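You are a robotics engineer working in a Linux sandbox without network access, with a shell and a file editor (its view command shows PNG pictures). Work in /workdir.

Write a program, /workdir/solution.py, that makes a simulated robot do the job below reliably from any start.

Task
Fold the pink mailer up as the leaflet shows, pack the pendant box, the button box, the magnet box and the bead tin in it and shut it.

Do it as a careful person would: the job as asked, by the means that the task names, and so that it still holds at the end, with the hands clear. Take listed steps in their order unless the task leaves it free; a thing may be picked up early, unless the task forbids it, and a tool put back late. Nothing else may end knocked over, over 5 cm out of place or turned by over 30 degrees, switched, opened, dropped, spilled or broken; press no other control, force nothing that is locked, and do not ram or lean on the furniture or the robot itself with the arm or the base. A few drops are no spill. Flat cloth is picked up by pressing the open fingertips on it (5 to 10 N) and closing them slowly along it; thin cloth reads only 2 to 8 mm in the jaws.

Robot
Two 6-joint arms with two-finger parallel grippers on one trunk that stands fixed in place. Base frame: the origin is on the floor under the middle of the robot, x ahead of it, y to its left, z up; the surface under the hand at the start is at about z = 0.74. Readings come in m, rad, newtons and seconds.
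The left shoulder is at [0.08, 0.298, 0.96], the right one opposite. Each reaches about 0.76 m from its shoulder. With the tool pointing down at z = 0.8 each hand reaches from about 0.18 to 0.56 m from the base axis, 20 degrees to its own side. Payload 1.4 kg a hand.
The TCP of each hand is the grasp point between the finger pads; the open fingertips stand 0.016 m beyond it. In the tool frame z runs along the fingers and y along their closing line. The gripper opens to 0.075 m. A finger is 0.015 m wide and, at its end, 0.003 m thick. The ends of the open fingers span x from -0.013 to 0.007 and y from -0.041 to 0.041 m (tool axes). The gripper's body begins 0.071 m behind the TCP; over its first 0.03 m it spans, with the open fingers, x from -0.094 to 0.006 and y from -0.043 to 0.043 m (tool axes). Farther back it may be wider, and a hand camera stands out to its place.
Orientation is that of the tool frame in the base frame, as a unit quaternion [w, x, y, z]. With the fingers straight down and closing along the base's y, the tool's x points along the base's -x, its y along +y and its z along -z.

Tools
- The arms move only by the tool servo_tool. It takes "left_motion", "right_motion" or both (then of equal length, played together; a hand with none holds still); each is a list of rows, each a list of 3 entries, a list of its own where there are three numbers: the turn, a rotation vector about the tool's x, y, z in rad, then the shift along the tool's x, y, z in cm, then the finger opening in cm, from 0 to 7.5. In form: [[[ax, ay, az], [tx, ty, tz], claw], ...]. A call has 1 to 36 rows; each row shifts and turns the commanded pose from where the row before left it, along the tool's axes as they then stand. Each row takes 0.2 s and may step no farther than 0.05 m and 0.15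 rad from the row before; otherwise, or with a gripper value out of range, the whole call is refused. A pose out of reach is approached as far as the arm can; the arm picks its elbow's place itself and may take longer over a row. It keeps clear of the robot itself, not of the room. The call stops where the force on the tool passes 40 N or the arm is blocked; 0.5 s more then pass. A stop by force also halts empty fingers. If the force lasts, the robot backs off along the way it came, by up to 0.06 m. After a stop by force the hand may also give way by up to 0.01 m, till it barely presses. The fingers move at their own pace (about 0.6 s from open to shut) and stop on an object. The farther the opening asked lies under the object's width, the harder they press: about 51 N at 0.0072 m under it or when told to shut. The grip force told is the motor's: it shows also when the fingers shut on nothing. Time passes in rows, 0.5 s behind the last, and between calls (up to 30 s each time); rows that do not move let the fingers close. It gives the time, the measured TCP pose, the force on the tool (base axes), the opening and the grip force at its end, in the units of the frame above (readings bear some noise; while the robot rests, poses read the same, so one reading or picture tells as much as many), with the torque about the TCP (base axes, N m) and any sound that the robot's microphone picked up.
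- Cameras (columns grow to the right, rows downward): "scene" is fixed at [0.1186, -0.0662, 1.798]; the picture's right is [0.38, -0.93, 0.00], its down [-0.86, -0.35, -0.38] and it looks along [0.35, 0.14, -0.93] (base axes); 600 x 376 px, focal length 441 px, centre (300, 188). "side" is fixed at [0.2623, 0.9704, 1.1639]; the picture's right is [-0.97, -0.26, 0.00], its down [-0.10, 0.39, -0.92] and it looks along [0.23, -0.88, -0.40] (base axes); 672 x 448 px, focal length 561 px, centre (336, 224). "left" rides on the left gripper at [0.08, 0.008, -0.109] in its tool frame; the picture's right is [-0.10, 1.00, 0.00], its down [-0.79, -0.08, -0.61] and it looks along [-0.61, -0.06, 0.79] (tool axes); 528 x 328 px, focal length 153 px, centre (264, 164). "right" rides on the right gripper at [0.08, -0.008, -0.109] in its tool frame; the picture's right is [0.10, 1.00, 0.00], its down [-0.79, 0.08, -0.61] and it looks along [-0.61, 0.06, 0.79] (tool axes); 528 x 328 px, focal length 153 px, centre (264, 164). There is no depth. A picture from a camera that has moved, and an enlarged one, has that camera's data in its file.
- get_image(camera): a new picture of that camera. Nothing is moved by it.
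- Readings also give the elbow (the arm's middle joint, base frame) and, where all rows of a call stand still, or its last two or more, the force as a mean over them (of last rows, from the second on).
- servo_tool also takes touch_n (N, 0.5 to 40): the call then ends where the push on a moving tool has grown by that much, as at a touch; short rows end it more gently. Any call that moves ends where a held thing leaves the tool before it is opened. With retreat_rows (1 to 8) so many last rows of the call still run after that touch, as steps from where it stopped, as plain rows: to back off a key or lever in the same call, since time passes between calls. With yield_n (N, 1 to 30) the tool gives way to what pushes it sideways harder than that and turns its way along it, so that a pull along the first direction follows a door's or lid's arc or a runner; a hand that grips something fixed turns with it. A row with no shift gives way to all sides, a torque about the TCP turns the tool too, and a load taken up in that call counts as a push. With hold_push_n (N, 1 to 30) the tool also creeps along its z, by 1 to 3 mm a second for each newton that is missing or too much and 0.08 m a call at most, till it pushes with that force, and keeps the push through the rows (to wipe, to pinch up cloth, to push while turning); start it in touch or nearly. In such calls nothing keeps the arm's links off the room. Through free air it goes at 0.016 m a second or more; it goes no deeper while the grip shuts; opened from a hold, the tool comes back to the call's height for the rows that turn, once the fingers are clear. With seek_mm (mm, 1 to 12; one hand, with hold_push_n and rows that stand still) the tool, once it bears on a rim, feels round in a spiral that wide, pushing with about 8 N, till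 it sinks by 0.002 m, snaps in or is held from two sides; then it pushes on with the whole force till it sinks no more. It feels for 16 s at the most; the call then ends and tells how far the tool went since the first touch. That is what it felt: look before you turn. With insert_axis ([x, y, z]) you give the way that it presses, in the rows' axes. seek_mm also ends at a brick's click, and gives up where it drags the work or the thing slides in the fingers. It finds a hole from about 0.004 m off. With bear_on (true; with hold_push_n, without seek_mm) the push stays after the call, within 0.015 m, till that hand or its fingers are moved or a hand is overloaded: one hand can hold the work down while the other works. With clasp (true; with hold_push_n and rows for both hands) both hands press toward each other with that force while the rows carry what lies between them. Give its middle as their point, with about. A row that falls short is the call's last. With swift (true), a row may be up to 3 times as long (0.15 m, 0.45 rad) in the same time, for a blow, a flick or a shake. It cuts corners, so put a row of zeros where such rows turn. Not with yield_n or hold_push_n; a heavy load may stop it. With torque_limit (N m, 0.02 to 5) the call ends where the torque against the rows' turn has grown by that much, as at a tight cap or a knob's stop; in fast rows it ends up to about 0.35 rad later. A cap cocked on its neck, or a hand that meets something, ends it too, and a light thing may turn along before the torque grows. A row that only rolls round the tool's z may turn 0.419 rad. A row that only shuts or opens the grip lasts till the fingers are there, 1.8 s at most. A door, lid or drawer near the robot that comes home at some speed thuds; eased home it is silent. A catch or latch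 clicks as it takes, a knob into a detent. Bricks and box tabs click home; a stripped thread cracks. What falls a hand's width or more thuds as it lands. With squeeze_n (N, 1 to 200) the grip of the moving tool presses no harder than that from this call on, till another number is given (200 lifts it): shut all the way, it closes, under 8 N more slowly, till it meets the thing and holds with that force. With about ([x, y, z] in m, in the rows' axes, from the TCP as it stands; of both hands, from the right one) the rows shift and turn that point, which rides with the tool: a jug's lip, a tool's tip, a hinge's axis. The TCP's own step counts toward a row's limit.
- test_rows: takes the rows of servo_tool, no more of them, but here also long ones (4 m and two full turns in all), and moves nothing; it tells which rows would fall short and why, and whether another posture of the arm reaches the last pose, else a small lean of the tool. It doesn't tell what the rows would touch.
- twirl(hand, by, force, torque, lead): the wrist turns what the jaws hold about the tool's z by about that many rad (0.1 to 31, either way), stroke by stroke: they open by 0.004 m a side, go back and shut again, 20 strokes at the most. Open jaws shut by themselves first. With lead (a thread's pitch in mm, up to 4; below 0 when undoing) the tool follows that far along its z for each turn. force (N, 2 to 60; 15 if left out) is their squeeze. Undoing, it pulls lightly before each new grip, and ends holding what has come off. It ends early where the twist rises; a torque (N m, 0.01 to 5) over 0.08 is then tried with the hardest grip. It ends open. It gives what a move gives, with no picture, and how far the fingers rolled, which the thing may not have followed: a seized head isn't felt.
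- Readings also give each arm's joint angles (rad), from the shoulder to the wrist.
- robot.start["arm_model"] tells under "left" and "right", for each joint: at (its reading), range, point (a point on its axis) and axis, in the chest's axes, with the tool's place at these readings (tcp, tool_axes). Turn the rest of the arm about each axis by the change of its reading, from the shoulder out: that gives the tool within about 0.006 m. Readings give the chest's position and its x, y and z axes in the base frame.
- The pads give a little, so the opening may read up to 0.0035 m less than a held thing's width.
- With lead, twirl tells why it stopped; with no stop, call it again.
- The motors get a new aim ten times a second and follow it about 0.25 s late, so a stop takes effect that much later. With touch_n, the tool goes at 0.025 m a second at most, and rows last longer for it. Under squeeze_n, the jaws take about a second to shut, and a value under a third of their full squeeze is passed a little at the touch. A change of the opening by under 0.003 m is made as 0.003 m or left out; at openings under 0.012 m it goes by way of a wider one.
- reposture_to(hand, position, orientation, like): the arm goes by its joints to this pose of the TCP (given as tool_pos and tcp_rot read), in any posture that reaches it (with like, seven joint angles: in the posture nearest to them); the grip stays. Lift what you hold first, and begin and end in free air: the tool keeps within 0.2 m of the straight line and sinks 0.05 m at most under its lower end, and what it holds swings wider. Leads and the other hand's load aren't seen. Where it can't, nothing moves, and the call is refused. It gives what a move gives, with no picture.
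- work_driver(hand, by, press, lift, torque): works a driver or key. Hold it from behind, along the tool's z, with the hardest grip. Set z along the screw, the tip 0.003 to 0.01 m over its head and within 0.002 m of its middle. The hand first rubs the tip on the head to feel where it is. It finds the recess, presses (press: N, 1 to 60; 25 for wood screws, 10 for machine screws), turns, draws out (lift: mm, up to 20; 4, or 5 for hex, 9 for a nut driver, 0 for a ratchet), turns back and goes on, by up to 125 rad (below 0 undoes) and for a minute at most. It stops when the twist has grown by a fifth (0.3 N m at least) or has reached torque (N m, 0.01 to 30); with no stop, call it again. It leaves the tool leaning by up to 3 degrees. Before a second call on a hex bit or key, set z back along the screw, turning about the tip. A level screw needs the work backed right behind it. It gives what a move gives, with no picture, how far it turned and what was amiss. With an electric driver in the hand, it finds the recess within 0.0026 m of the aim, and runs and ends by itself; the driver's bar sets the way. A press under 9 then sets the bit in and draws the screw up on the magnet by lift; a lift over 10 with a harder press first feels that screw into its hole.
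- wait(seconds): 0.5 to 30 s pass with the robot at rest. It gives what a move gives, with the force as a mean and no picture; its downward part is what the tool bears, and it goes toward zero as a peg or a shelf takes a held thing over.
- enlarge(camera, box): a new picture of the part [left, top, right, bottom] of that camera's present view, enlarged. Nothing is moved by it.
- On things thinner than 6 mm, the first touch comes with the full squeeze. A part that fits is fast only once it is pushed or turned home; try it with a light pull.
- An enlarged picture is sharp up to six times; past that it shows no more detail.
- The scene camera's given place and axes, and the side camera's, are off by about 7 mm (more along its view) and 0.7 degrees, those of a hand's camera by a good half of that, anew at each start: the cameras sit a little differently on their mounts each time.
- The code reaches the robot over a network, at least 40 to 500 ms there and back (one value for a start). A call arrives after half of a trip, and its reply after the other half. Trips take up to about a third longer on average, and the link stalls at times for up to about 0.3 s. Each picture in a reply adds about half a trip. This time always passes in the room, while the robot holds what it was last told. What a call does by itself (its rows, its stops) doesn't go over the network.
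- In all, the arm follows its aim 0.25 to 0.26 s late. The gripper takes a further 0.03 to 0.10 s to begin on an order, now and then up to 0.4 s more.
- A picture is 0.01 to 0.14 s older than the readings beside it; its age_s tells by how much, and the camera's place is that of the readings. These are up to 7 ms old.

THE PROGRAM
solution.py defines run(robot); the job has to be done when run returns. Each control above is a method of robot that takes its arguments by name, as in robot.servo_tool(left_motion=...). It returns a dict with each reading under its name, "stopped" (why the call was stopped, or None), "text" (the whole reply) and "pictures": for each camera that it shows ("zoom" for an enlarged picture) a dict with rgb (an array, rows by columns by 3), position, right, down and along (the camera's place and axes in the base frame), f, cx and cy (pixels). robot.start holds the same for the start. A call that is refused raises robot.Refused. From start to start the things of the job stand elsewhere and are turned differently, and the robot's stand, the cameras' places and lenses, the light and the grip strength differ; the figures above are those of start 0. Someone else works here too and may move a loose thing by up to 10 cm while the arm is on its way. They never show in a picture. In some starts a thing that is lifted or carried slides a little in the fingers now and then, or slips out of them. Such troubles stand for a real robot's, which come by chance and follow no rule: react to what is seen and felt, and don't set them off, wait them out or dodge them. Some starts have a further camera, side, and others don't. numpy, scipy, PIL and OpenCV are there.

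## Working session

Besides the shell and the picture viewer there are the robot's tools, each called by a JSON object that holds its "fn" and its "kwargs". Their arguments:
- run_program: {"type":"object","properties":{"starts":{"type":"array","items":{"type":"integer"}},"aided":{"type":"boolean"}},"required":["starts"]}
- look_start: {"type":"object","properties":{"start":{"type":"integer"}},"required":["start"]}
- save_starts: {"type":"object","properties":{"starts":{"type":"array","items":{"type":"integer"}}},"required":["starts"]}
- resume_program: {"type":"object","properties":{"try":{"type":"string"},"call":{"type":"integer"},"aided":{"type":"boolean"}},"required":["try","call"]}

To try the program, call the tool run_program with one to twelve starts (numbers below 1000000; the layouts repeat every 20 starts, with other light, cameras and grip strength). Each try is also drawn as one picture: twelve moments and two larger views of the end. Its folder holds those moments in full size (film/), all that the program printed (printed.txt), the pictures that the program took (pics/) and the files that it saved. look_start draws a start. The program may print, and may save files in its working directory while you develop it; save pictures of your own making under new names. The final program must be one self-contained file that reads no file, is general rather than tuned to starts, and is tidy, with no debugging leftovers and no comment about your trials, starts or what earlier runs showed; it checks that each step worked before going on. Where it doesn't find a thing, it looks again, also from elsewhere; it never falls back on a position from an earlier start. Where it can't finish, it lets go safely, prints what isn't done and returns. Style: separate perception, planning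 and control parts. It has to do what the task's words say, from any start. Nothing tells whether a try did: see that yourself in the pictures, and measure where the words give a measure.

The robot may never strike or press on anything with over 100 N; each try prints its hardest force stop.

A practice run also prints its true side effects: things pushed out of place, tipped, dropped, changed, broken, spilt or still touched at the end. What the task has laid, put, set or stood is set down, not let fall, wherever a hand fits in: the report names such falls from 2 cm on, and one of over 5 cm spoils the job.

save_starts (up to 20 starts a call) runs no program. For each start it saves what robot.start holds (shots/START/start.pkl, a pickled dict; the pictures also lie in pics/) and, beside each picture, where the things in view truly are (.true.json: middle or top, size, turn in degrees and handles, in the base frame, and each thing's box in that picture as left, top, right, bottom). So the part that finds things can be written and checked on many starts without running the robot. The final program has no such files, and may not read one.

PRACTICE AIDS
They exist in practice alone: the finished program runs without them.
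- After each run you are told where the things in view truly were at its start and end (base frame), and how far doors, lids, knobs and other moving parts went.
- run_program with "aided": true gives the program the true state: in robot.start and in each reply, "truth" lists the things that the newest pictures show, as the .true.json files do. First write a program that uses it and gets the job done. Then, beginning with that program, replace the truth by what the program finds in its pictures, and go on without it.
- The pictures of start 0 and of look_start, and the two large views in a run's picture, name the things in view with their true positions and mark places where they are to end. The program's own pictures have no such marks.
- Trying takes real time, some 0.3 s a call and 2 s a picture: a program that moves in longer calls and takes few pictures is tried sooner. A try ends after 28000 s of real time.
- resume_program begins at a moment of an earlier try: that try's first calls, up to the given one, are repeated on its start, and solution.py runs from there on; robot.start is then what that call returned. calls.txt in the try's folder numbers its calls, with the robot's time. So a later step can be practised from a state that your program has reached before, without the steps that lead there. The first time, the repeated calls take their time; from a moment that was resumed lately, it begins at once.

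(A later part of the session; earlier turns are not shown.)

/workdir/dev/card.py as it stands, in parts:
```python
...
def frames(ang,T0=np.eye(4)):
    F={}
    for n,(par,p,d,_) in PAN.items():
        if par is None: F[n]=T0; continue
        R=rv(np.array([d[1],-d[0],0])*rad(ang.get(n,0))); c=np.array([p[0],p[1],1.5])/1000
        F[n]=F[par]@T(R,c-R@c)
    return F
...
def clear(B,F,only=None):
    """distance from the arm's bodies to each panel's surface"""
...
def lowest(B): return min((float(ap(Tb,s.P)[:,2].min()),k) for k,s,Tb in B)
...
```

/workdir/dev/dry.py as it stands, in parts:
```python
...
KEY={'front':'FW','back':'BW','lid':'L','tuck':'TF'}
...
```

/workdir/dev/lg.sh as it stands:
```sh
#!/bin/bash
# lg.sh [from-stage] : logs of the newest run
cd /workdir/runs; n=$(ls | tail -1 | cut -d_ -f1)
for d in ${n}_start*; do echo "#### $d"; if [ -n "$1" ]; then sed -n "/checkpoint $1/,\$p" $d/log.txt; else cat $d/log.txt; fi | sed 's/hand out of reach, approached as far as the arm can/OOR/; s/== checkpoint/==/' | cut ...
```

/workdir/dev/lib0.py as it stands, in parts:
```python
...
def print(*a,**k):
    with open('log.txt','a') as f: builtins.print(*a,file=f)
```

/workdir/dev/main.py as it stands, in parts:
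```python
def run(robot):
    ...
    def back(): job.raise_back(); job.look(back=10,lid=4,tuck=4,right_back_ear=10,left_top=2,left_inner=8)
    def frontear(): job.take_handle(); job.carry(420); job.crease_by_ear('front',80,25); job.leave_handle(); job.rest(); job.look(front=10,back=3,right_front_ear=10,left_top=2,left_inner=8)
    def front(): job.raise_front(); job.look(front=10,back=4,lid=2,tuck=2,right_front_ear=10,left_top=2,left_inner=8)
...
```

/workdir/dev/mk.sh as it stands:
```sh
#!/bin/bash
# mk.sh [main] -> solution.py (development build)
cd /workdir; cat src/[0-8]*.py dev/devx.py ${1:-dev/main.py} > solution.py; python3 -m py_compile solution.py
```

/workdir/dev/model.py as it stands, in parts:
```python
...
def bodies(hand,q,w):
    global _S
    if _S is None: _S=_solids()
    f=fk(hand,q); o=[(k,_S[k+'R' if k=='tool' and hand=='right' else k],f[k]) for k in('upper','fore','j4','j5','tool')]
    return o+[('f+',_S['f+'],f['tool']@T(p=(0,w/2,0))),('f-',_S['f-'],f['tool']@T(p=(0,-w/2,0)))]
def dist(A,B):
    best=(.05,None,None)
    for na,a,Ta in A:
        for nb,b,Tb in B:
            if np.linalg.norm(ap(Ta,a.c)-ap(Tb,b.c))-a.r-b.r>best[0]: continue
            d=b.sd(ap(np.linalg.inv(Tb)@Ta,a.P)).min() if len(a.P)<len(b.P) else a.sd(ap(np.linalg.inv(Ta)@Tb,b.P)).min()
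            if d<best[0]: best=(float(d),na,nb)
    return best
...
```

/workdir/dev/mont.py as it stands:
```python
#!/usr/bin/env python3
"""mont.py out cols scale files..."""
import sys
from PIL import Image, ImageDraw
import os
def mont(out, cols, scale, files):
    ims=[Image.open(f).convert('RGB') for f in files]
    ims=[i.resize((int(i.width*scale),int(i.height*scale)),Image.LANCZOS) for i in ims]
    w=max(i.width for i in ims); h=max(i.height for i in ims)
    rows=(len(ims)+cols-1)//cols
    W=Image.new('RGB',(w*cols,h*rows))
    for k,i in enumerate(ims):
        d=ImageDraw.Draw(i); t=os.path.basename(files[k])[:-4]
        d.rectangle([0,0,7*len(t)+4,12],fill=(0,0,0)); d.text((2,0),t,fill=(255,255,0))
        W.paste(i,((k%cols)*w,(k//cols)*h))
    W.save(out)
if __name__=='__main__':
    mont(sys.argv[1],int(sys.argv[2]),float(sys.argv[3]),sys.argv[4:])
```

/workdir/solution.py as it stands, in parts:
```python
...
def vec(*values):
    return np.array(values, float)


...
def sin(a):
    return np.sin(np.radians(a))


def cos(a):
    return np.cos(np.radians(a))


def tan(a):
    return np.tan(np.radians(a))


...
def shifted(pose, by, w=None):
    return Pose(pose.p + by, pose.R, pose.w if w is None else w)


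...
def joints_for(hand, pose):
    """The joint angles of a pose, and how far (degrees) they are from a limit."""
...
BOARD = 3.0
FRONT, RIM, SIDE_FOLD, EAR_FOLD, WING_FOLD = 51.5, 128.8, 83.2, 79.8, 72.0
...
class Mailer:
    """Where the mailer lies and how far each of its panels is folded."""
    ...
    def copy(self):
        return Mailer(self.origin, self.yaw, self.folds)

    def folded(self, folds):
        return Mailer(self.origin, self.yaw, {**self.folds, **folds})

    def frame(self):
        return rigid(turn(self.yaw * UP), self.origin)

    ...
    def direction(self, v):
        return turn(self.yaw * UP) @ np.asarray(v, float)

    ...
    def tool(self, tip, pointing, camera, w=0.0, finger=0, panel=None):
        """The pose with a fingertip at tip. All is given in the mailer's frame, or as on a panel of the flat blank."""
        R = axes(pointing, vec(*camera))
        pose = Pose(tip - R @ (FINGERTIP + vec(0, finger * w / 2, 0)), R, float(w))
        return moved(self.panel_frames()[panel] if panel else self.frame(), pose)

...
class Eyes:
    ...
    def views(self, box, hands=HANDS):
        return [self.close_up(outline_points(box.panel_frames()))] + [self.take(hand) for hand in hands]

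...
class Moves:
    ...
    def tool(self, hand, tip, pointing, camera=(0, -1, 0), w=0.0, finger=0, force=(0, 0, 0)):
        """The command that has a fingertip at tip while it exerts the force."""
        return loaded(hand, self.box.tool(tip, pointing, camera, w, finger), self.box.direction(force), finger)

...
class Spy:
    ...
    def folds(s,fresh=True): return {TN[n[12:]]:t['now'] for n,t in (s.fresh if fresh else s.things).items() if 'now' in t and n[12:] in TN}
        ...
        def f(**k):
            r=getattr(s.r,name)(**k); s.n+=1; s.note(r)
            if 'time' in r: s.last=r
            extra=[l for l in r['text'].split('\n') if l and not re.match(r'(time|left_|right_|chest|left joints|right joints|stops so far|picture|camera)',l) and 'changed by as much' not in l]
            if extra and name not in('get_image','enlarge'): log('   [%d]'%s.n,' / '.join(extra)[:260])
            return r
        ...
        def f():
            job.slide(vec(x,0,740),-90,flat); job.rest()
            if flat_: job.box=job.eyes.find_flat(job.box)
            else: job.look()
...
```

View /workdir/pics/m.png

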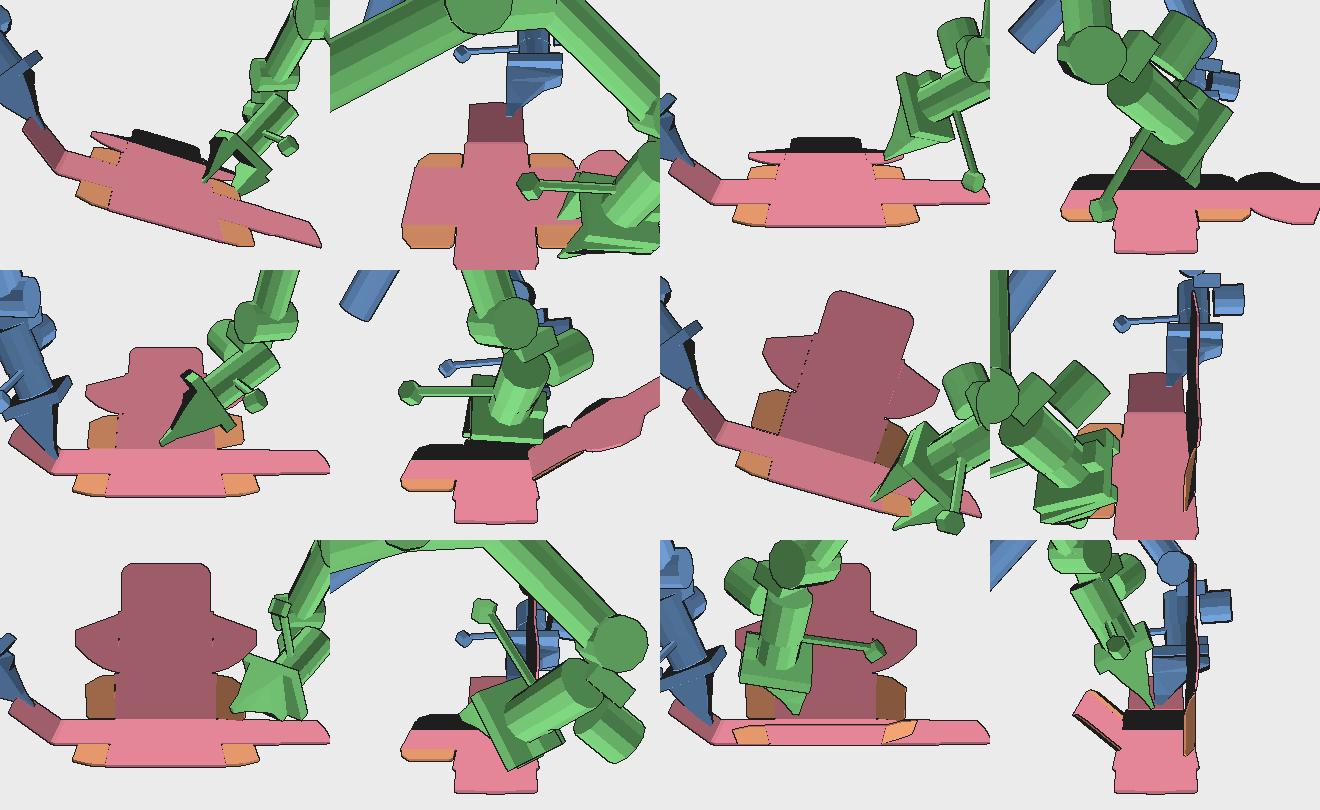

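View /workdir/start0/pics/000_scene.png

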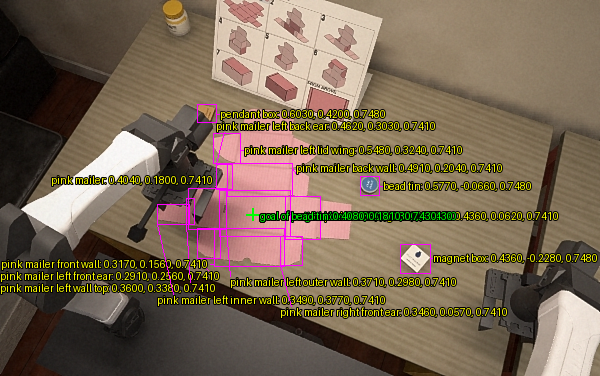

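```bash
cd /workdir; sed -i "s/crease_by_ear('front',80,25)/crease_by_ear('front',72,25)/" dev/main.py; echo end > dev/stop; dev/mk.sh; ls runs | tail -5; ls runs/029_start16
```

```text
027_start8
028_start16
029_start16
030_start16
031_start16
calls.txt
ck_021_place_t21.90.pkl
ck_031_crease_t33.70.pkl
ck_045_back_t60.00.pkl
ck_064_mid_t99.50.pkl
ck_074_front_t114.10.pkl
ck_094_end_t147.80.pkl
film
film.png
log.txt
pics
printed.txt
see_031.pkl
see_045.pkl
see_064.pkl
see_074.pkl
see_094.pkl
solution.py
```

{"fn": "resume_program", "kwargs": {"try": "029_start16", "call": 45, "aided": true}}

```text
start 16: the program ran to its end; ended at 193 s after 69 calls; force stops 0; side effects: none; picture: runs/032_start16/film.png
truly, at the start (base frame, m): pink mailer middle [0.384, 0.004, 0.741], turned -94.0 degrees; pendant box middle [0.564, 0.199, 0.748], turned 64.0 degrees; pink mailer inside top [0.388, 0.003, 0.743], turned -94.0 degrees; button box middle [0.535, 0.317, 0.748], turned 130.0 degrees; magnet box middle [0.49, -0.245, 0.748], turned 169.0 degrees; bead tin middle [0.35, -0.351, 0.748], turned 58.0 degrees; pink mailer left inner wall middle [0.396, 0.208, 0.741], turned to 0.0 degrees (shut 90.0, open 0.0); pink mailer left wall top middle [0.394, 0.167, 0.741], turned to 0.0 degrees (shut 90.0, open 0.0); pink mailer right inner wall middle [0.371, -0.201, 0.741], turned to 0.0 degrees (shut 90.0, open 0.0); pink mailer left front ear middle [0.302, 0.112, 0.741], turned to -0.0 degrees (shut 90.0, open 0.0); pink mailer left outer wall middle [0.391, 0.125, 0.741], turned to -0.0 degrees (shut 90.0, open 0.0); pink mailer right wall top middle [0.374, -0.16, 0.741], turned to 0.0 degrees (shut 90.0, open 0.0)
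truly, at the end (base frame, m): pink mailer middle [0.415, 0.011, 0.741], turned -91.0 degrees; pendant box middle [0.564, 0.199, 0.748], turned 64.0 degrees; pink mailer inside top [0.419, 0.011, 0.743], turned -91.0 degrees; button box middle [0.535, 0.317, 0.748], turned 130.0 degrees; magnet box middle [0.49, -0.245, 0.748], turned 169.0 degrees; bead tin middle [0.35, -0.351, 0.748], turned 58.0 degrees; pink mailer left inner wall middle [0.418, 0.211, 0.759], turned to 21.7 degrees (shut 90.0, open 0.0); pink mailer left lid wing middle [0.478, 0.11, 0.865], turned to 1.0 degrees (shut 90.0, open 0.0); pink mailer right lid wing middle [0.475, -0.091, 0.865], turned to 0.1 degrees (shut 90.0, open 0.0); pink mailer right inner wall middle [0.412, -0.194, 0.742], turned to 0.7 degrees (shut 90.0, open 0.0); pink mailer left wall top middle [0.417, 0.174, 0.742], turned to 5.4 degrees (shut 90.0, open 0.0); pink mailer right wall top middle [0.412, -0.153, 0.742], turned to 0.6 degrees (shut 90.0, open 0.0); pink mailer left outer wall middle [0.417, 0.133, 0.741], turned to -0.0 degrees (shut 90.0, open 0.0); pink mailer left back ear middle [0.476, 0.113, 0.778], turned to -0.5 degrees (shut 90.0, open 0.0); pink mailer right outer wall middle [0.413, -0.111, 0.741], turned to -0.0 degrees (shut 90.0, open 0.0); pink mailer right back ear middle [0.472, -0.093, 0.778], turned to 2.1 degrees (shut 90.0, open 0.0)
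truly, parts that move: pink mailer left inner wall turns from 90 (shut) to 0 (open) degrees: 0 at the start, 0 to 34.2 on the way, 21.7 at the end; pink mailer left wall top turns from 90 (shut) to 0 (open) degrees: 0 at the start, 0 to 6.7 on the way, 5.4 at the end; pink mailer right inner wall turns from 90 (shut) to 0 (open) degrees: 0 at the start, 0 to 4.2 on the way, 0.7 at the end; pink mailer left front ear turns from 90 (shut) to 0 (open) degrees: -0 at the start, -0 to 2.5 on the way, 1 at the end; pink mailer left outer wall turns from 90 (shut) to 0 (open) degrees: -0 at the start, -1.2 to 2.8 on the way, -0 at the end; pink mailer right wall top turns from 90 (shut) to 0 (open) degrees: 0 at the start, 0 to 4.5 on the way, 0.6 at the end; pink mailer right outer wall turns from 90 (shut) to 0 (open) degrees: 0.1 at the start, -0.5 to 4.4 on the way, -0 at the end; pink mailer right front ear turns from 90 (shut) to 0 (open) degrees: 0 at the start, -1 to 0.2 on the way, 0.2 at the end
```

```bash
cd /workdir; dev/lg.sh; ls runs/032_start16/pics | head -50
```

```text
#### 032_start16
resumed at back 45
== back call 45 t61
47 t67 pinched |l -205,24,34 lag -1,0,1 F 0,1,0 w2 | LI=29 LT=6 LO=-0
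49 t72 astride |l -180,24,161 lag 4,0,3 F -3,1,0 w2 |r 90,88,28 lag -3,0,2 F 3,-3,0 w51 |box 3,-1,61 -0 t18 | LI=27 RO=4 LO=3 RT=2 RI=2
51 t75 down |l -210,24,35 lag 4,0,0 F -1,-2,3 w2 |r 84,88,28 lag -6,0,5 F 1,0,-1 w50 |box -7,-1,11 -0 t4 | RBE=5 LI=34 RO=-0
53 t78 ear held |l -207,26,37 lag 0,-2,-2 F 1,-1,0 w2 |r 91,88,19 lag 4,0,-3 F -1,-1,-1 w3 |box 0,0,4 -1 t1 | RBE=43 LI=28
55 t85 back creased |l -207,25,36 lag 0,-1,-1 F 2,-1,2 w2 |r 92,53,44 lag 3,0,-4 F -1,2,0 w3 |box 0,-5,3 -2 t2 | BW=62 LO=-0
58 t89 let go |l -207,25,35 lag 0,-1,-1 F 0,-1,1 w2 |r 163,69,119 lag 1,2,-1 F -1,-1,0 |box -1,-2,2 -1 t0 | RBE=22
59 t90 carried |l -206,24,34 lag 0,0,0 F 1,-1,0 w2 |box -1,-3,2 -1 t0 | 
   see 65 (342,0,-90.7) sc 0.64 miss [-0.5  0.2] -0.4 BW=29/26 LT=17/6 LI=13/29 RBE=18/22
== back2 call 65 t96
67 t103 pin |l -145,1,1 lag -23,3,-19 F -2,0,26 | BW=26
69 t110 back 60 |r 30,164,161 lag -2,-1,3 F 1,3,-1 |box 0,0,6 -0 t3 | LO=3 LID=6 LFE=2
70 t112 back 100 |r -10,19,196 lag 0,-1,-1 F 0,1,1 |box 0,0,5 -0 t3 | TK=3 BW=98
71 t115 back 155 |r -12,-46,56 lag 5,1,-12 F 1,0,6 | LID=44 LO=-0 LBE=-3 BW=138 TK=1
72 t119 dwelt |r -12,-46,56 lag 5,2,-11 F 1,-1,4 |l -144,1,1 lag -23,3,-20 F -2,1,25 | LID=41 LBE=-6
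   see 79 (343,0,-90.7) sc 0.57 miss [0.5 0. ] -0.4 BW=95/81 LID=2/21 LT=17/6 LI=14/29 RBE=16/2
== front call 79 t128
81 t135 pinched |l -209,25,33 lag 1,-1,-1 F -1,1,0 w2 | LBE=-0 RBE=2
82 t137 carried |l -210,25,33 lag 2,-1,0 F 0,-2,1 w2 |box -1,-2,2 -1 t0 | BW=80
   [84] right OOR: row 2 (row 2: the arm would meet the robot's body; short by 0.009 m and 0.0 rad)
84 t142 astride |l -180,28,161 lag 1,-4,2 F 0,0,-1 w2 |r 137,-101,68 lag 0,0,0 F 1,0,1 w50 |box 10,0,65 -1 t18 | LI=25 RO=3
   [86] right OOR: row 1 (row 1: the arm would meet the robot's body; short by 0.01 m and 0.0 rad)
86 t143 down |l -186,26,140 lag 2,-2,0 F 1,0,1 w2 |r 136,-101,67 lag 0,0,0 F 1,0,1 w50 |box 9,-2,53 -1 t15 | LO=2
   [87] right OOR: row 1 (row 1: the arm would meet the robot's body; short by 0.032 m and 0.0 rad)
88 t146 ear held |l -186,26,140 lag 2,-2,0 F 1,-2,1 w2 |r 135,-102,67 lag 0,0,0 F 1,0,0 w40 |box 8,-2,52 -1 t15 | 
90 t153 front creased |l -186,27,139 lag 2,-3,0 F 0,0,-1 w2 |r 96,-52,50 lag -2,0,1 F 0,-1,1 |box 7,-2,49 -1 t16 | RT=4 RI=4
93 t158 let go |l -186,27,139 lag 2,-3,0 F 0,-1,0 w2 |r 164,-84,128 lag -2,2,3 F 0,0,-1 |box 7,-2,49 -1 t16 | 
   see 99 (421,8,-90.8) sc 0.69 miss [-0.3  0.1] -0.3 BW=92/80 LID=2/21 LT=17/5 LI=5/22 RFE=5/0 RBE=16/2
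== front2 call 99 t165
101 t172 pin |l -151,1,1 lag -24,3,-25 F 0,1,24 | LI=22 LO=-0 BW=77 RI=1
103 t178 front 70 |r -47,-60,60 lag -1,-2,1 F 1,0,-1 | LID=20
104 t179 front 105 |r -44,-29,62 lag -1,-2,-1 F 2,0,0 | 
105 t181 front 150 |r -40,-4,32 lag -2,-1,-1 F 1,-1,0 | 
107 t185 dwelt |r -46,-5,34 lag 0,-1,-1 F 2,-1,-1 |l -151,1,1 lag -24,3,-25 F -2,1,24 | 
   see 114 (420,7,-90.7) sc 0.37 miss [-1.1  0.4] -0.3 FW=90/0 BW=91/77 LID=2/20 LT=17/5 LI=5/22 RFE=5/0 RBE=16/2
== end call 114 t192
058_right.json
058_right.png
065_zoom.json
065_zoom.png
073_zoom.json
073_zoom.png
082_zoom.json
082_zoom.png
083_left.json
083_left.png
084_right.json
084_right.png
095_zoom.json
095_zoom.png
100_zoom.json
100_zoom.png
101_left.json
101_left.png
102_right.json
102_right.png
110_zoom.json
110_zoom.png
117_zoom.json
117_zoom.png
124_zoom.json
124_zoom.png
125_left.json
125_left.png
126_right.json
126_right.png
137_zoom.json
137_zoom.png
142_zoom.json
142_zoom.png
143_left.json
143_left.png
144_right.json
144_right.png
```

View /workdir/runs/032_start16/film.png

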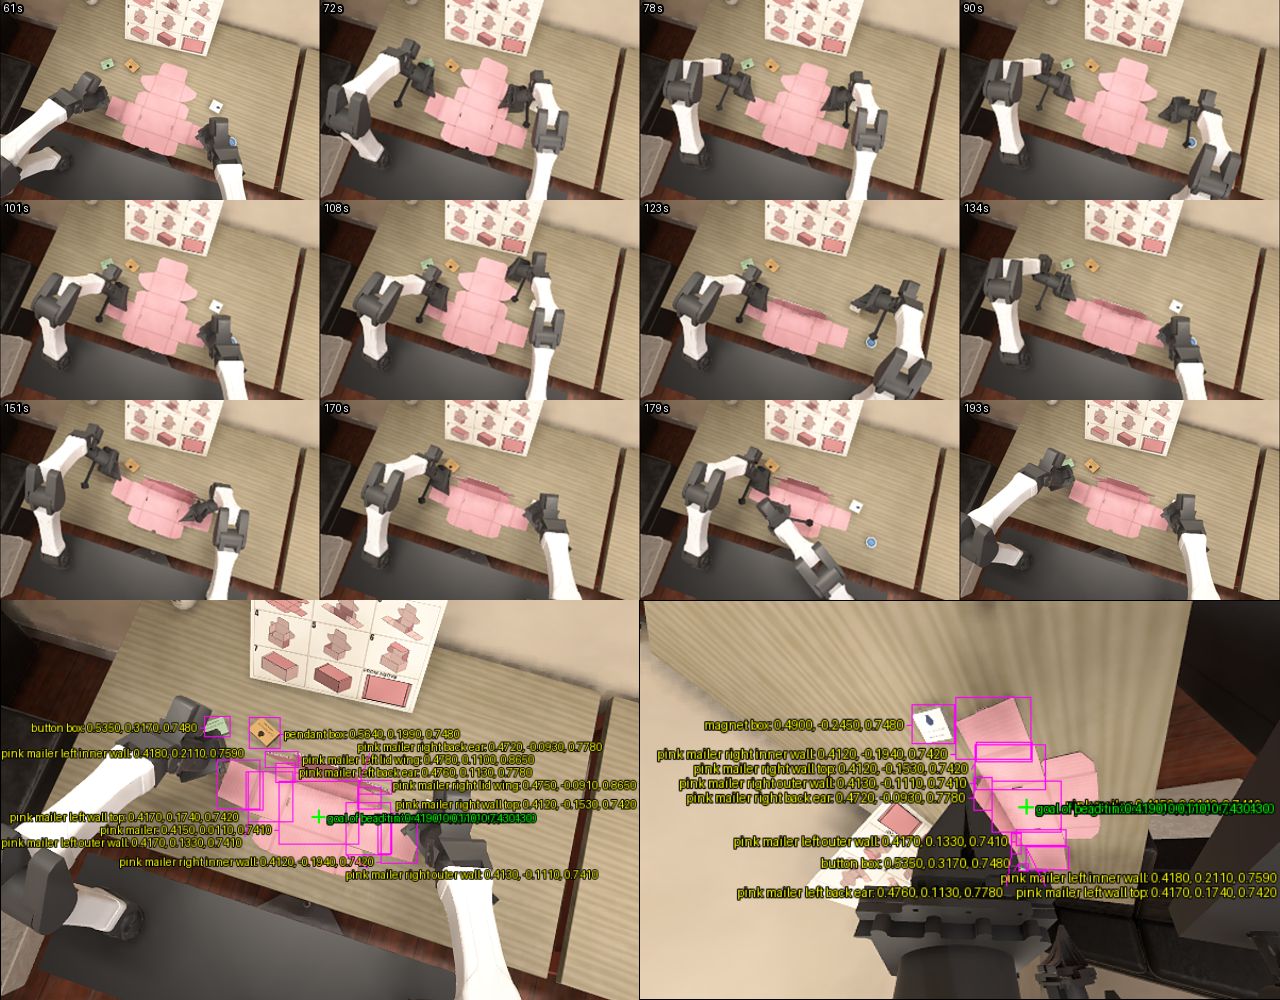

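```bash
cd /workdir; python3 dev/mont.py pics/m.png 3 0.7 runs/032_start16/pics/{065,073,095,110,117,137}_zoom.png; cat > /tmp/a.py <<'E'
import sys,os; os.environ['DRY']='1'; sys.path[:0]=['/workdir','/workdir/dev']
import solution as S, model as M, numpy as np
from solution import *
box=Mailer((420,0,740),-90)
def on_ear(wall,skew,a=0.0, w=0.0, back=0.0, lower=0.0, bend=45):
    side=1 if wall=='back' else -1; ear=f"right {wall} ear"
    pointing = vec(-cos(skew), -side * sin(skew), 0)
    tip = vec(101, side * (88 if wall == "back" else 100), BOARD / 2 + (w / 2 - lower) * (lower > 0)) - back * pointing
    return box.folded({wall: a, ear: bend}).tool(tip, pointing, (0, -1, 0), w, panel=ear)
for skew in (25,10,0):
  p=on_ear('front',skew,0,50,0,6); p=shifted(p,box.direction((56,0,8)))
  q,m=joints_for('right',p); print(skew,p.p,q,m)
  B=M.bodies('right',np.radians(q),.05)
  for k,s,T in B:
    P=M.ap(T,s.P)*1000; print('   ',k,P.min(0),P.max(0), [ (k2,round(M.dist([(k,s,T)],[b])[0]*1000)) for b in B[:2] for k2 in [b[0]] if k in('tool','j5')])
E
python3 /tmp/a.py; grep -n "8[3-8]" runs/032_start16/calls.txt | head -12 | cut -c1-300
```

```text
25 [ 315.0507 -148.207   788.7771] [  8.1244  19.8149 157.4999 -35.7701  35.0785 -31.1987] 17.500120817992695
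    upper [  49.9242 -336.6354  949.1541] [ 207.3348 -232.4172 1240.854 ] []
    fore [ 147.319  -317.2798  937.1448] [ 273.0445 -235.6439 1233.6977] []
    j4 [ 206.3289 -311.1136  909.4328] [ 373.9354 -228.9771  994.8293] []
    j5 [ 245.6245 -308.7161  862.5643] [ 327.0501 -222.0175  949.3094] [('upper', 50), ('fore', 4)]
    tool [ 169.1829 -269.914   800.665 ] [ 366.6125 -160.095   910.5765] [('upper', 50), ('fore', 50)]
    f+ [ 278.7007 -203.5231  794.1092] [ 373.9192 -116.0625  892.1764] []
    f- [ 278.7007 -251.6063  756.6325] [ 373.9192 -153.5391  844.0931] []
10 [ 319.1912 -148.743   789.3131] [  6.2665  24.1805 140.5849  -4.4134  42.3183 -18.0862] 34.41507207648712
    upper [  50.808  -337.2138  946.8943] [ 224.3689 -234.8128 1232.7849] []
    fore [ 172.2222 -318.8538  950.3308] [ 342.4356 -234.6144 1230.1492] []
    j4 [ 276.4852 -308.6351  895.9986] [ 429.6814 -231.6481 1009.2106] []
    j5 [ 299.9818 -310.8068  863.9514] [ 368.6976 -223.5245  951.52  ] [('upper', 50), ('fore', 4)]
    tool [ 194.8514 -268.718   806.1984] [ 395.4949 -165.6284  909.1682] [('upper', 50), ('fore', 50)]
    f+ [ 299.9686 -191.8037  794.9894] [ 399.722  -116.9427  880.457 ] []
    f- [ 299.9686 -239.887   757.5128] [ 399.722  -154.4194  832.3738] []
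0 [ 322.     -148.6693  789.2394] [  6.2919  30.7427 127.9733  15.0297  44.6559  -8.8626] 43.34408972020011
    upper [  52.487  -334.3018  943.6445] [ 251.6827 -231.7347 1219.5002] []
    fore [ 202.0235 -315.8452  950.395 ] [ 391.6378 -229.0682 1217.6428] []
    j4 [ 326.4097 -303.0288  882.1561] [ 461.2431 -227.4156 1008.521 ] []
    j5 [ 336.2846 -307.0721  860.3635] [ 395.7154 -219.7934  947.6422] [('upper', 50), ('fore', 4)]
    tool [ 216.8354 -264.632   807.6242] [ 412.     -167.0541  905.202 ] [('upper', 50), ('fore', 47)]
    f+ [ 315.     -181.1963  795.6034] [ 414.     -117.5566  878.3349] []
    f- [ 315.     -237.7648  758.1267] [ 414.     -155.0333  821.7663] []
55:55 84.8 s wait
56:56 85.1 s enlarge
57:57 87.9 s servo_tool
83:83 140.6 s servo_tool
84:84 141.9 s servo_tool
85:85 142.2 s enlarge
86:86 143.3 s servo_tool
87:87 144.9 s servo_tool
88:88 146.2 s wait
107:107 184.6 s wait
108:108 184.9 s enlarge
109:109 187.2 s servo_tool
```

View /workdir/pics/m.png

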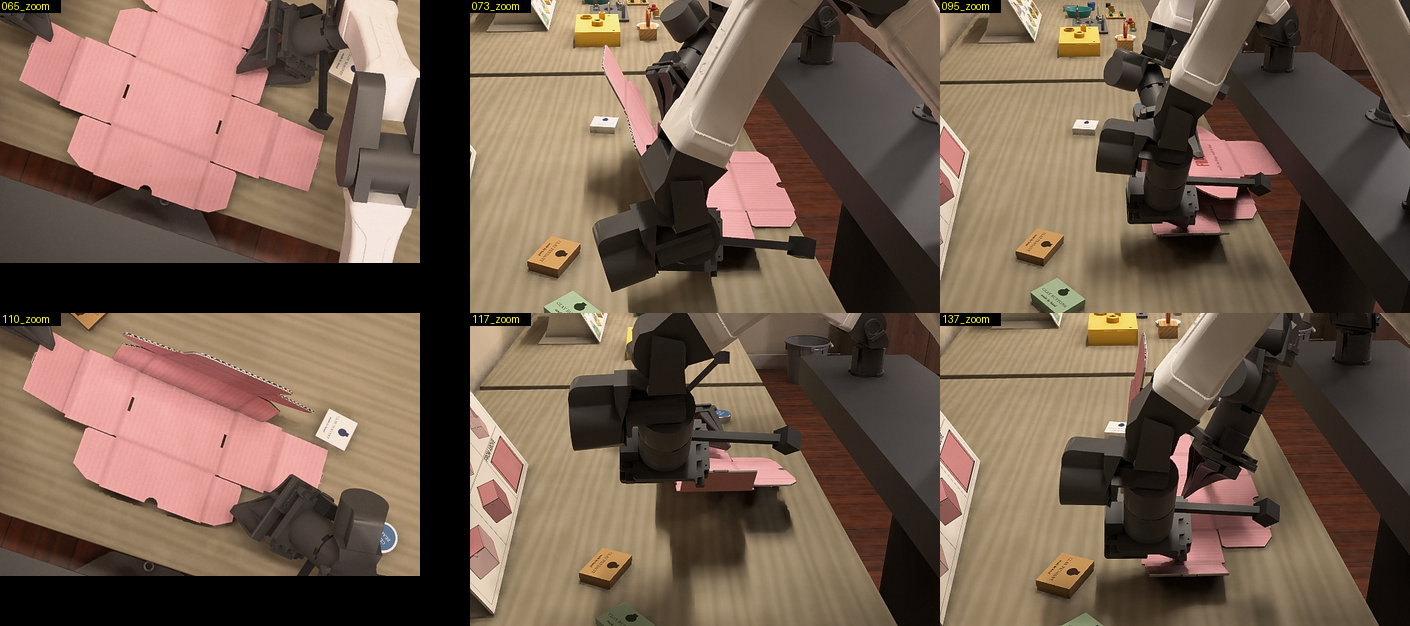

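```bash
cd /workdir; grep -n "def " dev/old_fold.py; sed -n '/def fold_back_ear/,$p' dev/old_fold.py
```

```text
3:    def __init__(self, robot):
8:    def save(self): return {}
9:    def load(self, d): pass
13:    def rest_pose(self, hand, out=270, up=170):
17:    def rest(self, *hands):
20:    def look(self, *names):
23:    def reach(self, hand, pose, rounds=2, limit=14.0):
30:    def pin_pose(self, hand, x, y, lean=16, forward=0, camera=None):
34:    def pin(self, hand, pose, depth=12.0, above=110):
42:    def unpin(self, hand, height=120):
47:    def slide(self, origin, yaw, spots):
68:    def crease(self, hand, pin, fold, inward, radius, goal, camera, push, tilt, w):
73:        def pose(out, up, lean=tilt):
98:    def crease_front(self):
105:    def raise_back(self):
109:        def on_front(a, off):
112:        def on_tuck(a, off=0.0, x=42):
151:    def raise_front(self):
155:        def on_front(a, off=0.0):
184:    def fold_back_ear(self, hand, goal=148):
188:        def on_ear(a, off=5.0):
211:    def fold_front_ear(self, hand, goal=148):
217:        def on_ear(a, off=None):
238:    def fold_ears(self, hand):
249:    def roll_side(self, hand):
261:        def on_inner(outer, inner, lean, w, off=0.0):
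    def fold_back_ear(self, hand, goal=148):
        arms, box, s = self.arms, self.box, SIDE[hand]
        self.moving = (hand[0].upper() + "BE",)

        def on_ear(a, off=5.0):
            swing = np.interp(a, (0, 60, 150), (0, 5, 38))
            tip = vec(s * (EAR_FOLD + 36 * cos(a) + off * sin(a)), FRONT - 36 * sin(a) + off * cos(a), 20)
            return box.tool(tip, (-s * cos(swing), sin(swing), -0.85), (-s * sin(swing), -cos(swing), 0))

        behind = on_ear(0, 25)
        outside = shifted(behind, box.direction((s * 60, 0, 15)))
        arms.go(hand, shifted(outside, 90 * UP), outside, behind)
        arms.go(hand, *[on_ear(a) for a in (0, 20, 40)], speed=60)
        say(self, "back ear 40", hand)
        arms.go(hand, *[on_ear(a) for a in (60, 80, 100)], speed=60)
        say(self, "back ear 100", hand)
        arms.go(hand, *[on_ear(a) for a in np.linspace(100, goal, 4)[1:]], speed=60)
        say(self, "back ear", hand)
        self.reach(hand, on_ear(goal))
        arms.wait(2)
        say(self, "dwelt", hand)
        snap(self, (0, 0, 40), 350, "scene")
        arms.go(hand, on_ear(120), on_ear(90), on_ear(80, 25), speed=100)
        box.folds[hand + " back ear"] = 90
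        self.moving = ()
        arms.shift(hand, box.direction((s * 40, -10, 90)))

    def fold_front_ear(self, hand, goal=148):
        arms, box, s = self.arms, self.box, SIDE[hand]
        self.moving = (hand[0].upper() + "FE", "FW")
        pointing, camera = vec(-s * tan(38), 0, -1), vec(s, 0, 0)
        finger = np.sign(np.cross(pointing, camera)[1])

        def on_ear(a, off=None):
            off = np.interp(a, (0, 90, 150), (9, 7, 3)) if off is None else off
            tip = vec(s * (EAR_FOLD + 34 * cos(a) + off * sin(a)), -FRONT + 34 * sin(a) - off * cos(a), 25)
            w = np.interp(a, (110, goal), (52, tip[1] + FRONT + BOARD / 2))
            return box.tool(tip, pointing, camera, w, finger)

        arms.go(hand, shifted(on_ear(0, 28), 90 * UP), on_ear(0, 28))
        arms.go(hand, *[on_ear(a) for a in (0, 20, 40)], speed=60)
        say(self, "front ear 40", (hand, finger))
        arms.go(hand, *[on_ear(a) for a in (60, 80, 100)], speed=60)
        say(self, "front ear 100", (hand, finger))
        arms.go(hand, *[on_ear(a) for a in np.linspace(100, goal, 6)[1:]], speed=60)
        say(self, "front ear", (hand, finger))
        arms.wait(3)
        say(self, "dwelt", (hand, finger))
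        snap(self, (0, 0, 40), 350, "scene")
        arms.go(hand, on_ear(125), on_ear(105), on_ear(90, 12), on_ear(85, 30), speed=100)
        box.folds[hand + " front ear"] = 90
        self.moving = ()
        arms.shift(hand, box.direction((s * 30, 0, 100)))

    def fold_ears(self, hand):
        holder = OTHER[hand]
        self.pin(holder, self.pin_pose(holder, SIDE[holder] * 15, -10, 20), above=130)
        self.fold_back_ear(hand)
        self.fold_front_ear(hand)
        self.unpin(holder, 130)
        self.rest()
        self.look()

    # ---- side walls

    def roll_side(self, hand):
        arms, box, s = self.arms, self.box, SIDE[hand]
        holder = OTHER[hand]
        k = hand[0].upper()
        self.moving = (k + "OW", k + "WT", k + "IW")
        pin = self.pin_pose(holder, -s * 115, -22, 20) if hand == "left" else self.pin_pose(holder, -s * 42, -12, 18)
        self.crease(hand, pin, vec(s * 164, -25, 0), vec(-s, 0, 0), 77.5, 95, vec(0, -1, 0), 15, 12, 50)
        box.folds.update({hand + " top": 20, hand + " inner": 22})
        self.look()
        rest = box.folds[hand + " top"] + box.folds[hand + " inner"]
        finger = -np.sign(np.cross(-UP, (0, -1, 0))[0] * s)

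        def on_inner(outer, inner, lean, w, off=0.0):
            along = outer + inner
            out = SIDE_FOLD + 77.1 * cos(outer) + 6.8 * cos(outer + inner / 2)
            up = BOARD / 2 + 77.1 * sin(outer) + 6.8 * sin(outer + inner / 2)
            if along < 60:
                out, up = out + 74.4 * cos(along) - 7.5, up + 74.4 * sin(along) - 19
            else:
                gap = np.interp(inner, (120, 170), (4, 1.5))
                out, up = out + 55 * cos(along) + gap * sin(along), up + 55 * sin(along) - gap * cos(along)
            if w is None:
                w = (SIDE_FOLD + BOARD / 2 - out) / cos(lean)
            forward = np.interp(outer, (0, 70), (10, 26))
            return box.tool((s * (out + off), -6, up), (-s * tan(lean), tan(forward), -1), (0, -1, 0), w, finger)

        start = on_inner(0, rest, 38, 0, 22)
        arms.go(hand, shifted(start, 80 * UP), start)
        arms.go(hand, on_inner(0, rest, 38, 0), on_inner(2, rest + 10, 38, 0), on_inner(8, 60, 38, 0), on_inner(22, 65, 36, 0), on_inner(40, 68, 34, 0), speed=80)
        say(self, "roll 40", (hand, finger))
        arms.go(hand, on_inner(55, 72, 30, 0), on_inner(70, 75, 27, 0), speed=80)
        say(self, "roll 70", (hand, finger))
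        arms.go(hand, *[on_inner(70, 75, 27, w) for w in (15, 30, 45, 60, 75)], on_inner(80, 78, 26, 75), on_inner(88, 82, 25, 75), speed=80)
        say(self, "roll 88", (hand, finger))
        snap(self, (0, 0, 50), 400, "scene")
        arms.go(hand, on_inner(90, 100, 24, 72), on_inner(90, 112, 22, None), on_inner(90, 125, 20, None), speed=60)
        say(self, "roll 125", (hand, finger))
        arms.go(hand, on_inner(90, 138, 16, None), on_inner(90, 150, 12, None), speed=60)
        say(self, "roll 150", (hand, finger))
        arms.go(hand, on_inner(90, 160, 8, None), on_inner(90, 170, 4, None), on_inner(90, 180, 0, None), speed=60)
        say(self, "roll 180", (hand, finger))
        arms.shift(hand, 0 * UP, w=5)
        say(self, "squeezed", (hand, finger))
        snap(self, (0, 0, 50), 400, "scene")
        arms.shift(hand, 0 * UP, w=30)
        box.folds.update({hand + " outer": 90, hand + " top": 90, hand + " inner": 90})
        arms.shift(hand, box.direction((0, -30, 90)))
        say(self, "let go", hand)
        self.moving = ()
        self.rest(hand)
        self.unpin(holder, 130)
        self.rest(holder)
        self.look()
```

```bash
cd /workdir
cat > dev/chk.py <<'E'
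"""design checks: chk(tag, box, left=pose, right=pose, touch=[panels the fingers may touch])"""
import os,sys; os.environ['DRY']='1'; sys.path[:0]=['/workdir','/workdir/dev']
import numpy as np, cv2, card as C, model as M, solution as S
from solution import *
from dry import KEY
SHOTS=[]
def FF(box):
    T0=box.frame().copy(); T0[:3,3]/=1000; return C.frames({KEY[n]:v for n,v in box.folds.items()},T0)
def chk(tag,box,show=False,lim=8,**P):
    F=FF(box); o=str(tag); B={}
    for h,p in P.items():
        q,m=S.joints_for(h,p); B[h]=M.bodies(h,np.radians(q),p.w/1000)
        o+=' |%s'%h[0]
        if m<15: o+=' IK%.0f(J%d)'%(m,np.argmin(np.minimum(q-S.JOINT_LOW,S.JOINT_HIGH-q))+1)
        lo=C.lowest([b for b in B[h] if b[0] not in('f+','f-')])
        if lo[0]<.77: o+=' low%.0f'%((lo[0]-.74)*1000)
        lo=C.lowest([b for b in B[h] if b[0] in('f+','f-')])
        if lo[0]<.748: o+=' flow%.0f'%((lo[0]-.74)*1000)
        pts=np.vstack([M.ap(T,s.P) for k,s,T in B[h] if k!='upper']); d=np.maximum(pts[:,0]-.13,np.maximum(.80-pts[:,2],pts[:,2]-.87)).min()*1000
        if d<60: o+=' STAND%.0f'%d
        for grp,l in (([b for b in B[h] if b[0] in('f+','f-')],lim/2),([b for b in B[h] if b[0] not in('f+','f-')],lim*1.5)):
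            for n,v in C.clear(grp,F).items():
                if v[0]*1000<l: o+=' %s:%s=%.0f'%(n,v[1],v[0]*1000)
    if len(B)==2:
        d=M.dist(B['left'],B['right'])
        if d[0]<.045: o+=' | gap %.0f %s %s'%(d[0]*1000,d[1],d[2])
    print(o)
    if show: SHOTS.append(({h:(p.p/1000,p.R,p.w/1000) for h,p in P.items()},F))
def draw(which='fs',W=330,H=270):
    im=[C.views(P,F,which,W=W,H=H) for P,F in SHOTS]; k=max(1,4//len(which))
    im+=[im[0]*0]*(-len(im)%k); cv2.imwrite('/workdir/pics/m.png',np.vstack([np.hstack(im[i:i+k]) for i in range(0,len(im),k)]))
E
cat > /tmp/a.py <<'E'
import sys; sys.path[:0]=['/workdir/dev']
from chk import *
box=Mailer((345,0,740),-90,{'left top':6,'left inner':28})
pin=box.tool((-142,0,3),(tan(28),0,-1),(0,-1,0))
def behind_back(box,a,off=0):
    r=np.interp(a,(100,118,132),(198,150,66))
    gap=max(4.5,27*cos(a)+6*sin(a))+off
    tip=(np.interp(a,(70,100),(30,-10)),FRONT+r*cos(a)+gap*sin(a),max(BOARD/2+r*sin(a)-gap*cos(a),10))
    return box.tool(tip,(np.interp(a,(100,135),(-1,-.6)),np.interp(a,(90,125,145),(.25,-.35,-.25)),-.7),(0,-1,0))
for a in (20,40,60,80,90,100,110,118,125,132,140,148):
    chk(a,box.folded({'back':a}),left=pin,right=behind_back(box,a))
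E
python3 /tmp/a.py
```

```text
20 |l flow2 LOW:f+=-1 |r IK12(J5) TF:f+=-7
40 |l flow2 LOW:f+=-1 |r TF:f+=-8
60 |l flow2 LOW:f+=-1 |r TF:f+=-9
80 |l flow2 LOW:f+=-1 LLW:tool=11 |r TF:f-=-9
90 |l flow2 LOW:f+=-1 |r TF:f-=-11 TF:tool=12
100 |l flow2 LOW:f+=-1 LLW:tool=11 |r TF:f-=-3 TF:tool=1
110 |l flow2 LOW:f+=-1 LLW:tool=9 |r L:f-=-2 TF:f+=-0
118 |l flow2 LOW:f+=-1 LLW:tool=6 |r L:f-=-1
125 |l flow2 LOW:f+=-1 |r L:f-=0
132 |l flow2 LOW:f+=-1 |r BW:f-=0
140 |l flow2 LOW:f+=-1 |r BW:f-=0
148 |l flow2 LOW:f+=-1 |r BW:f-=1
```

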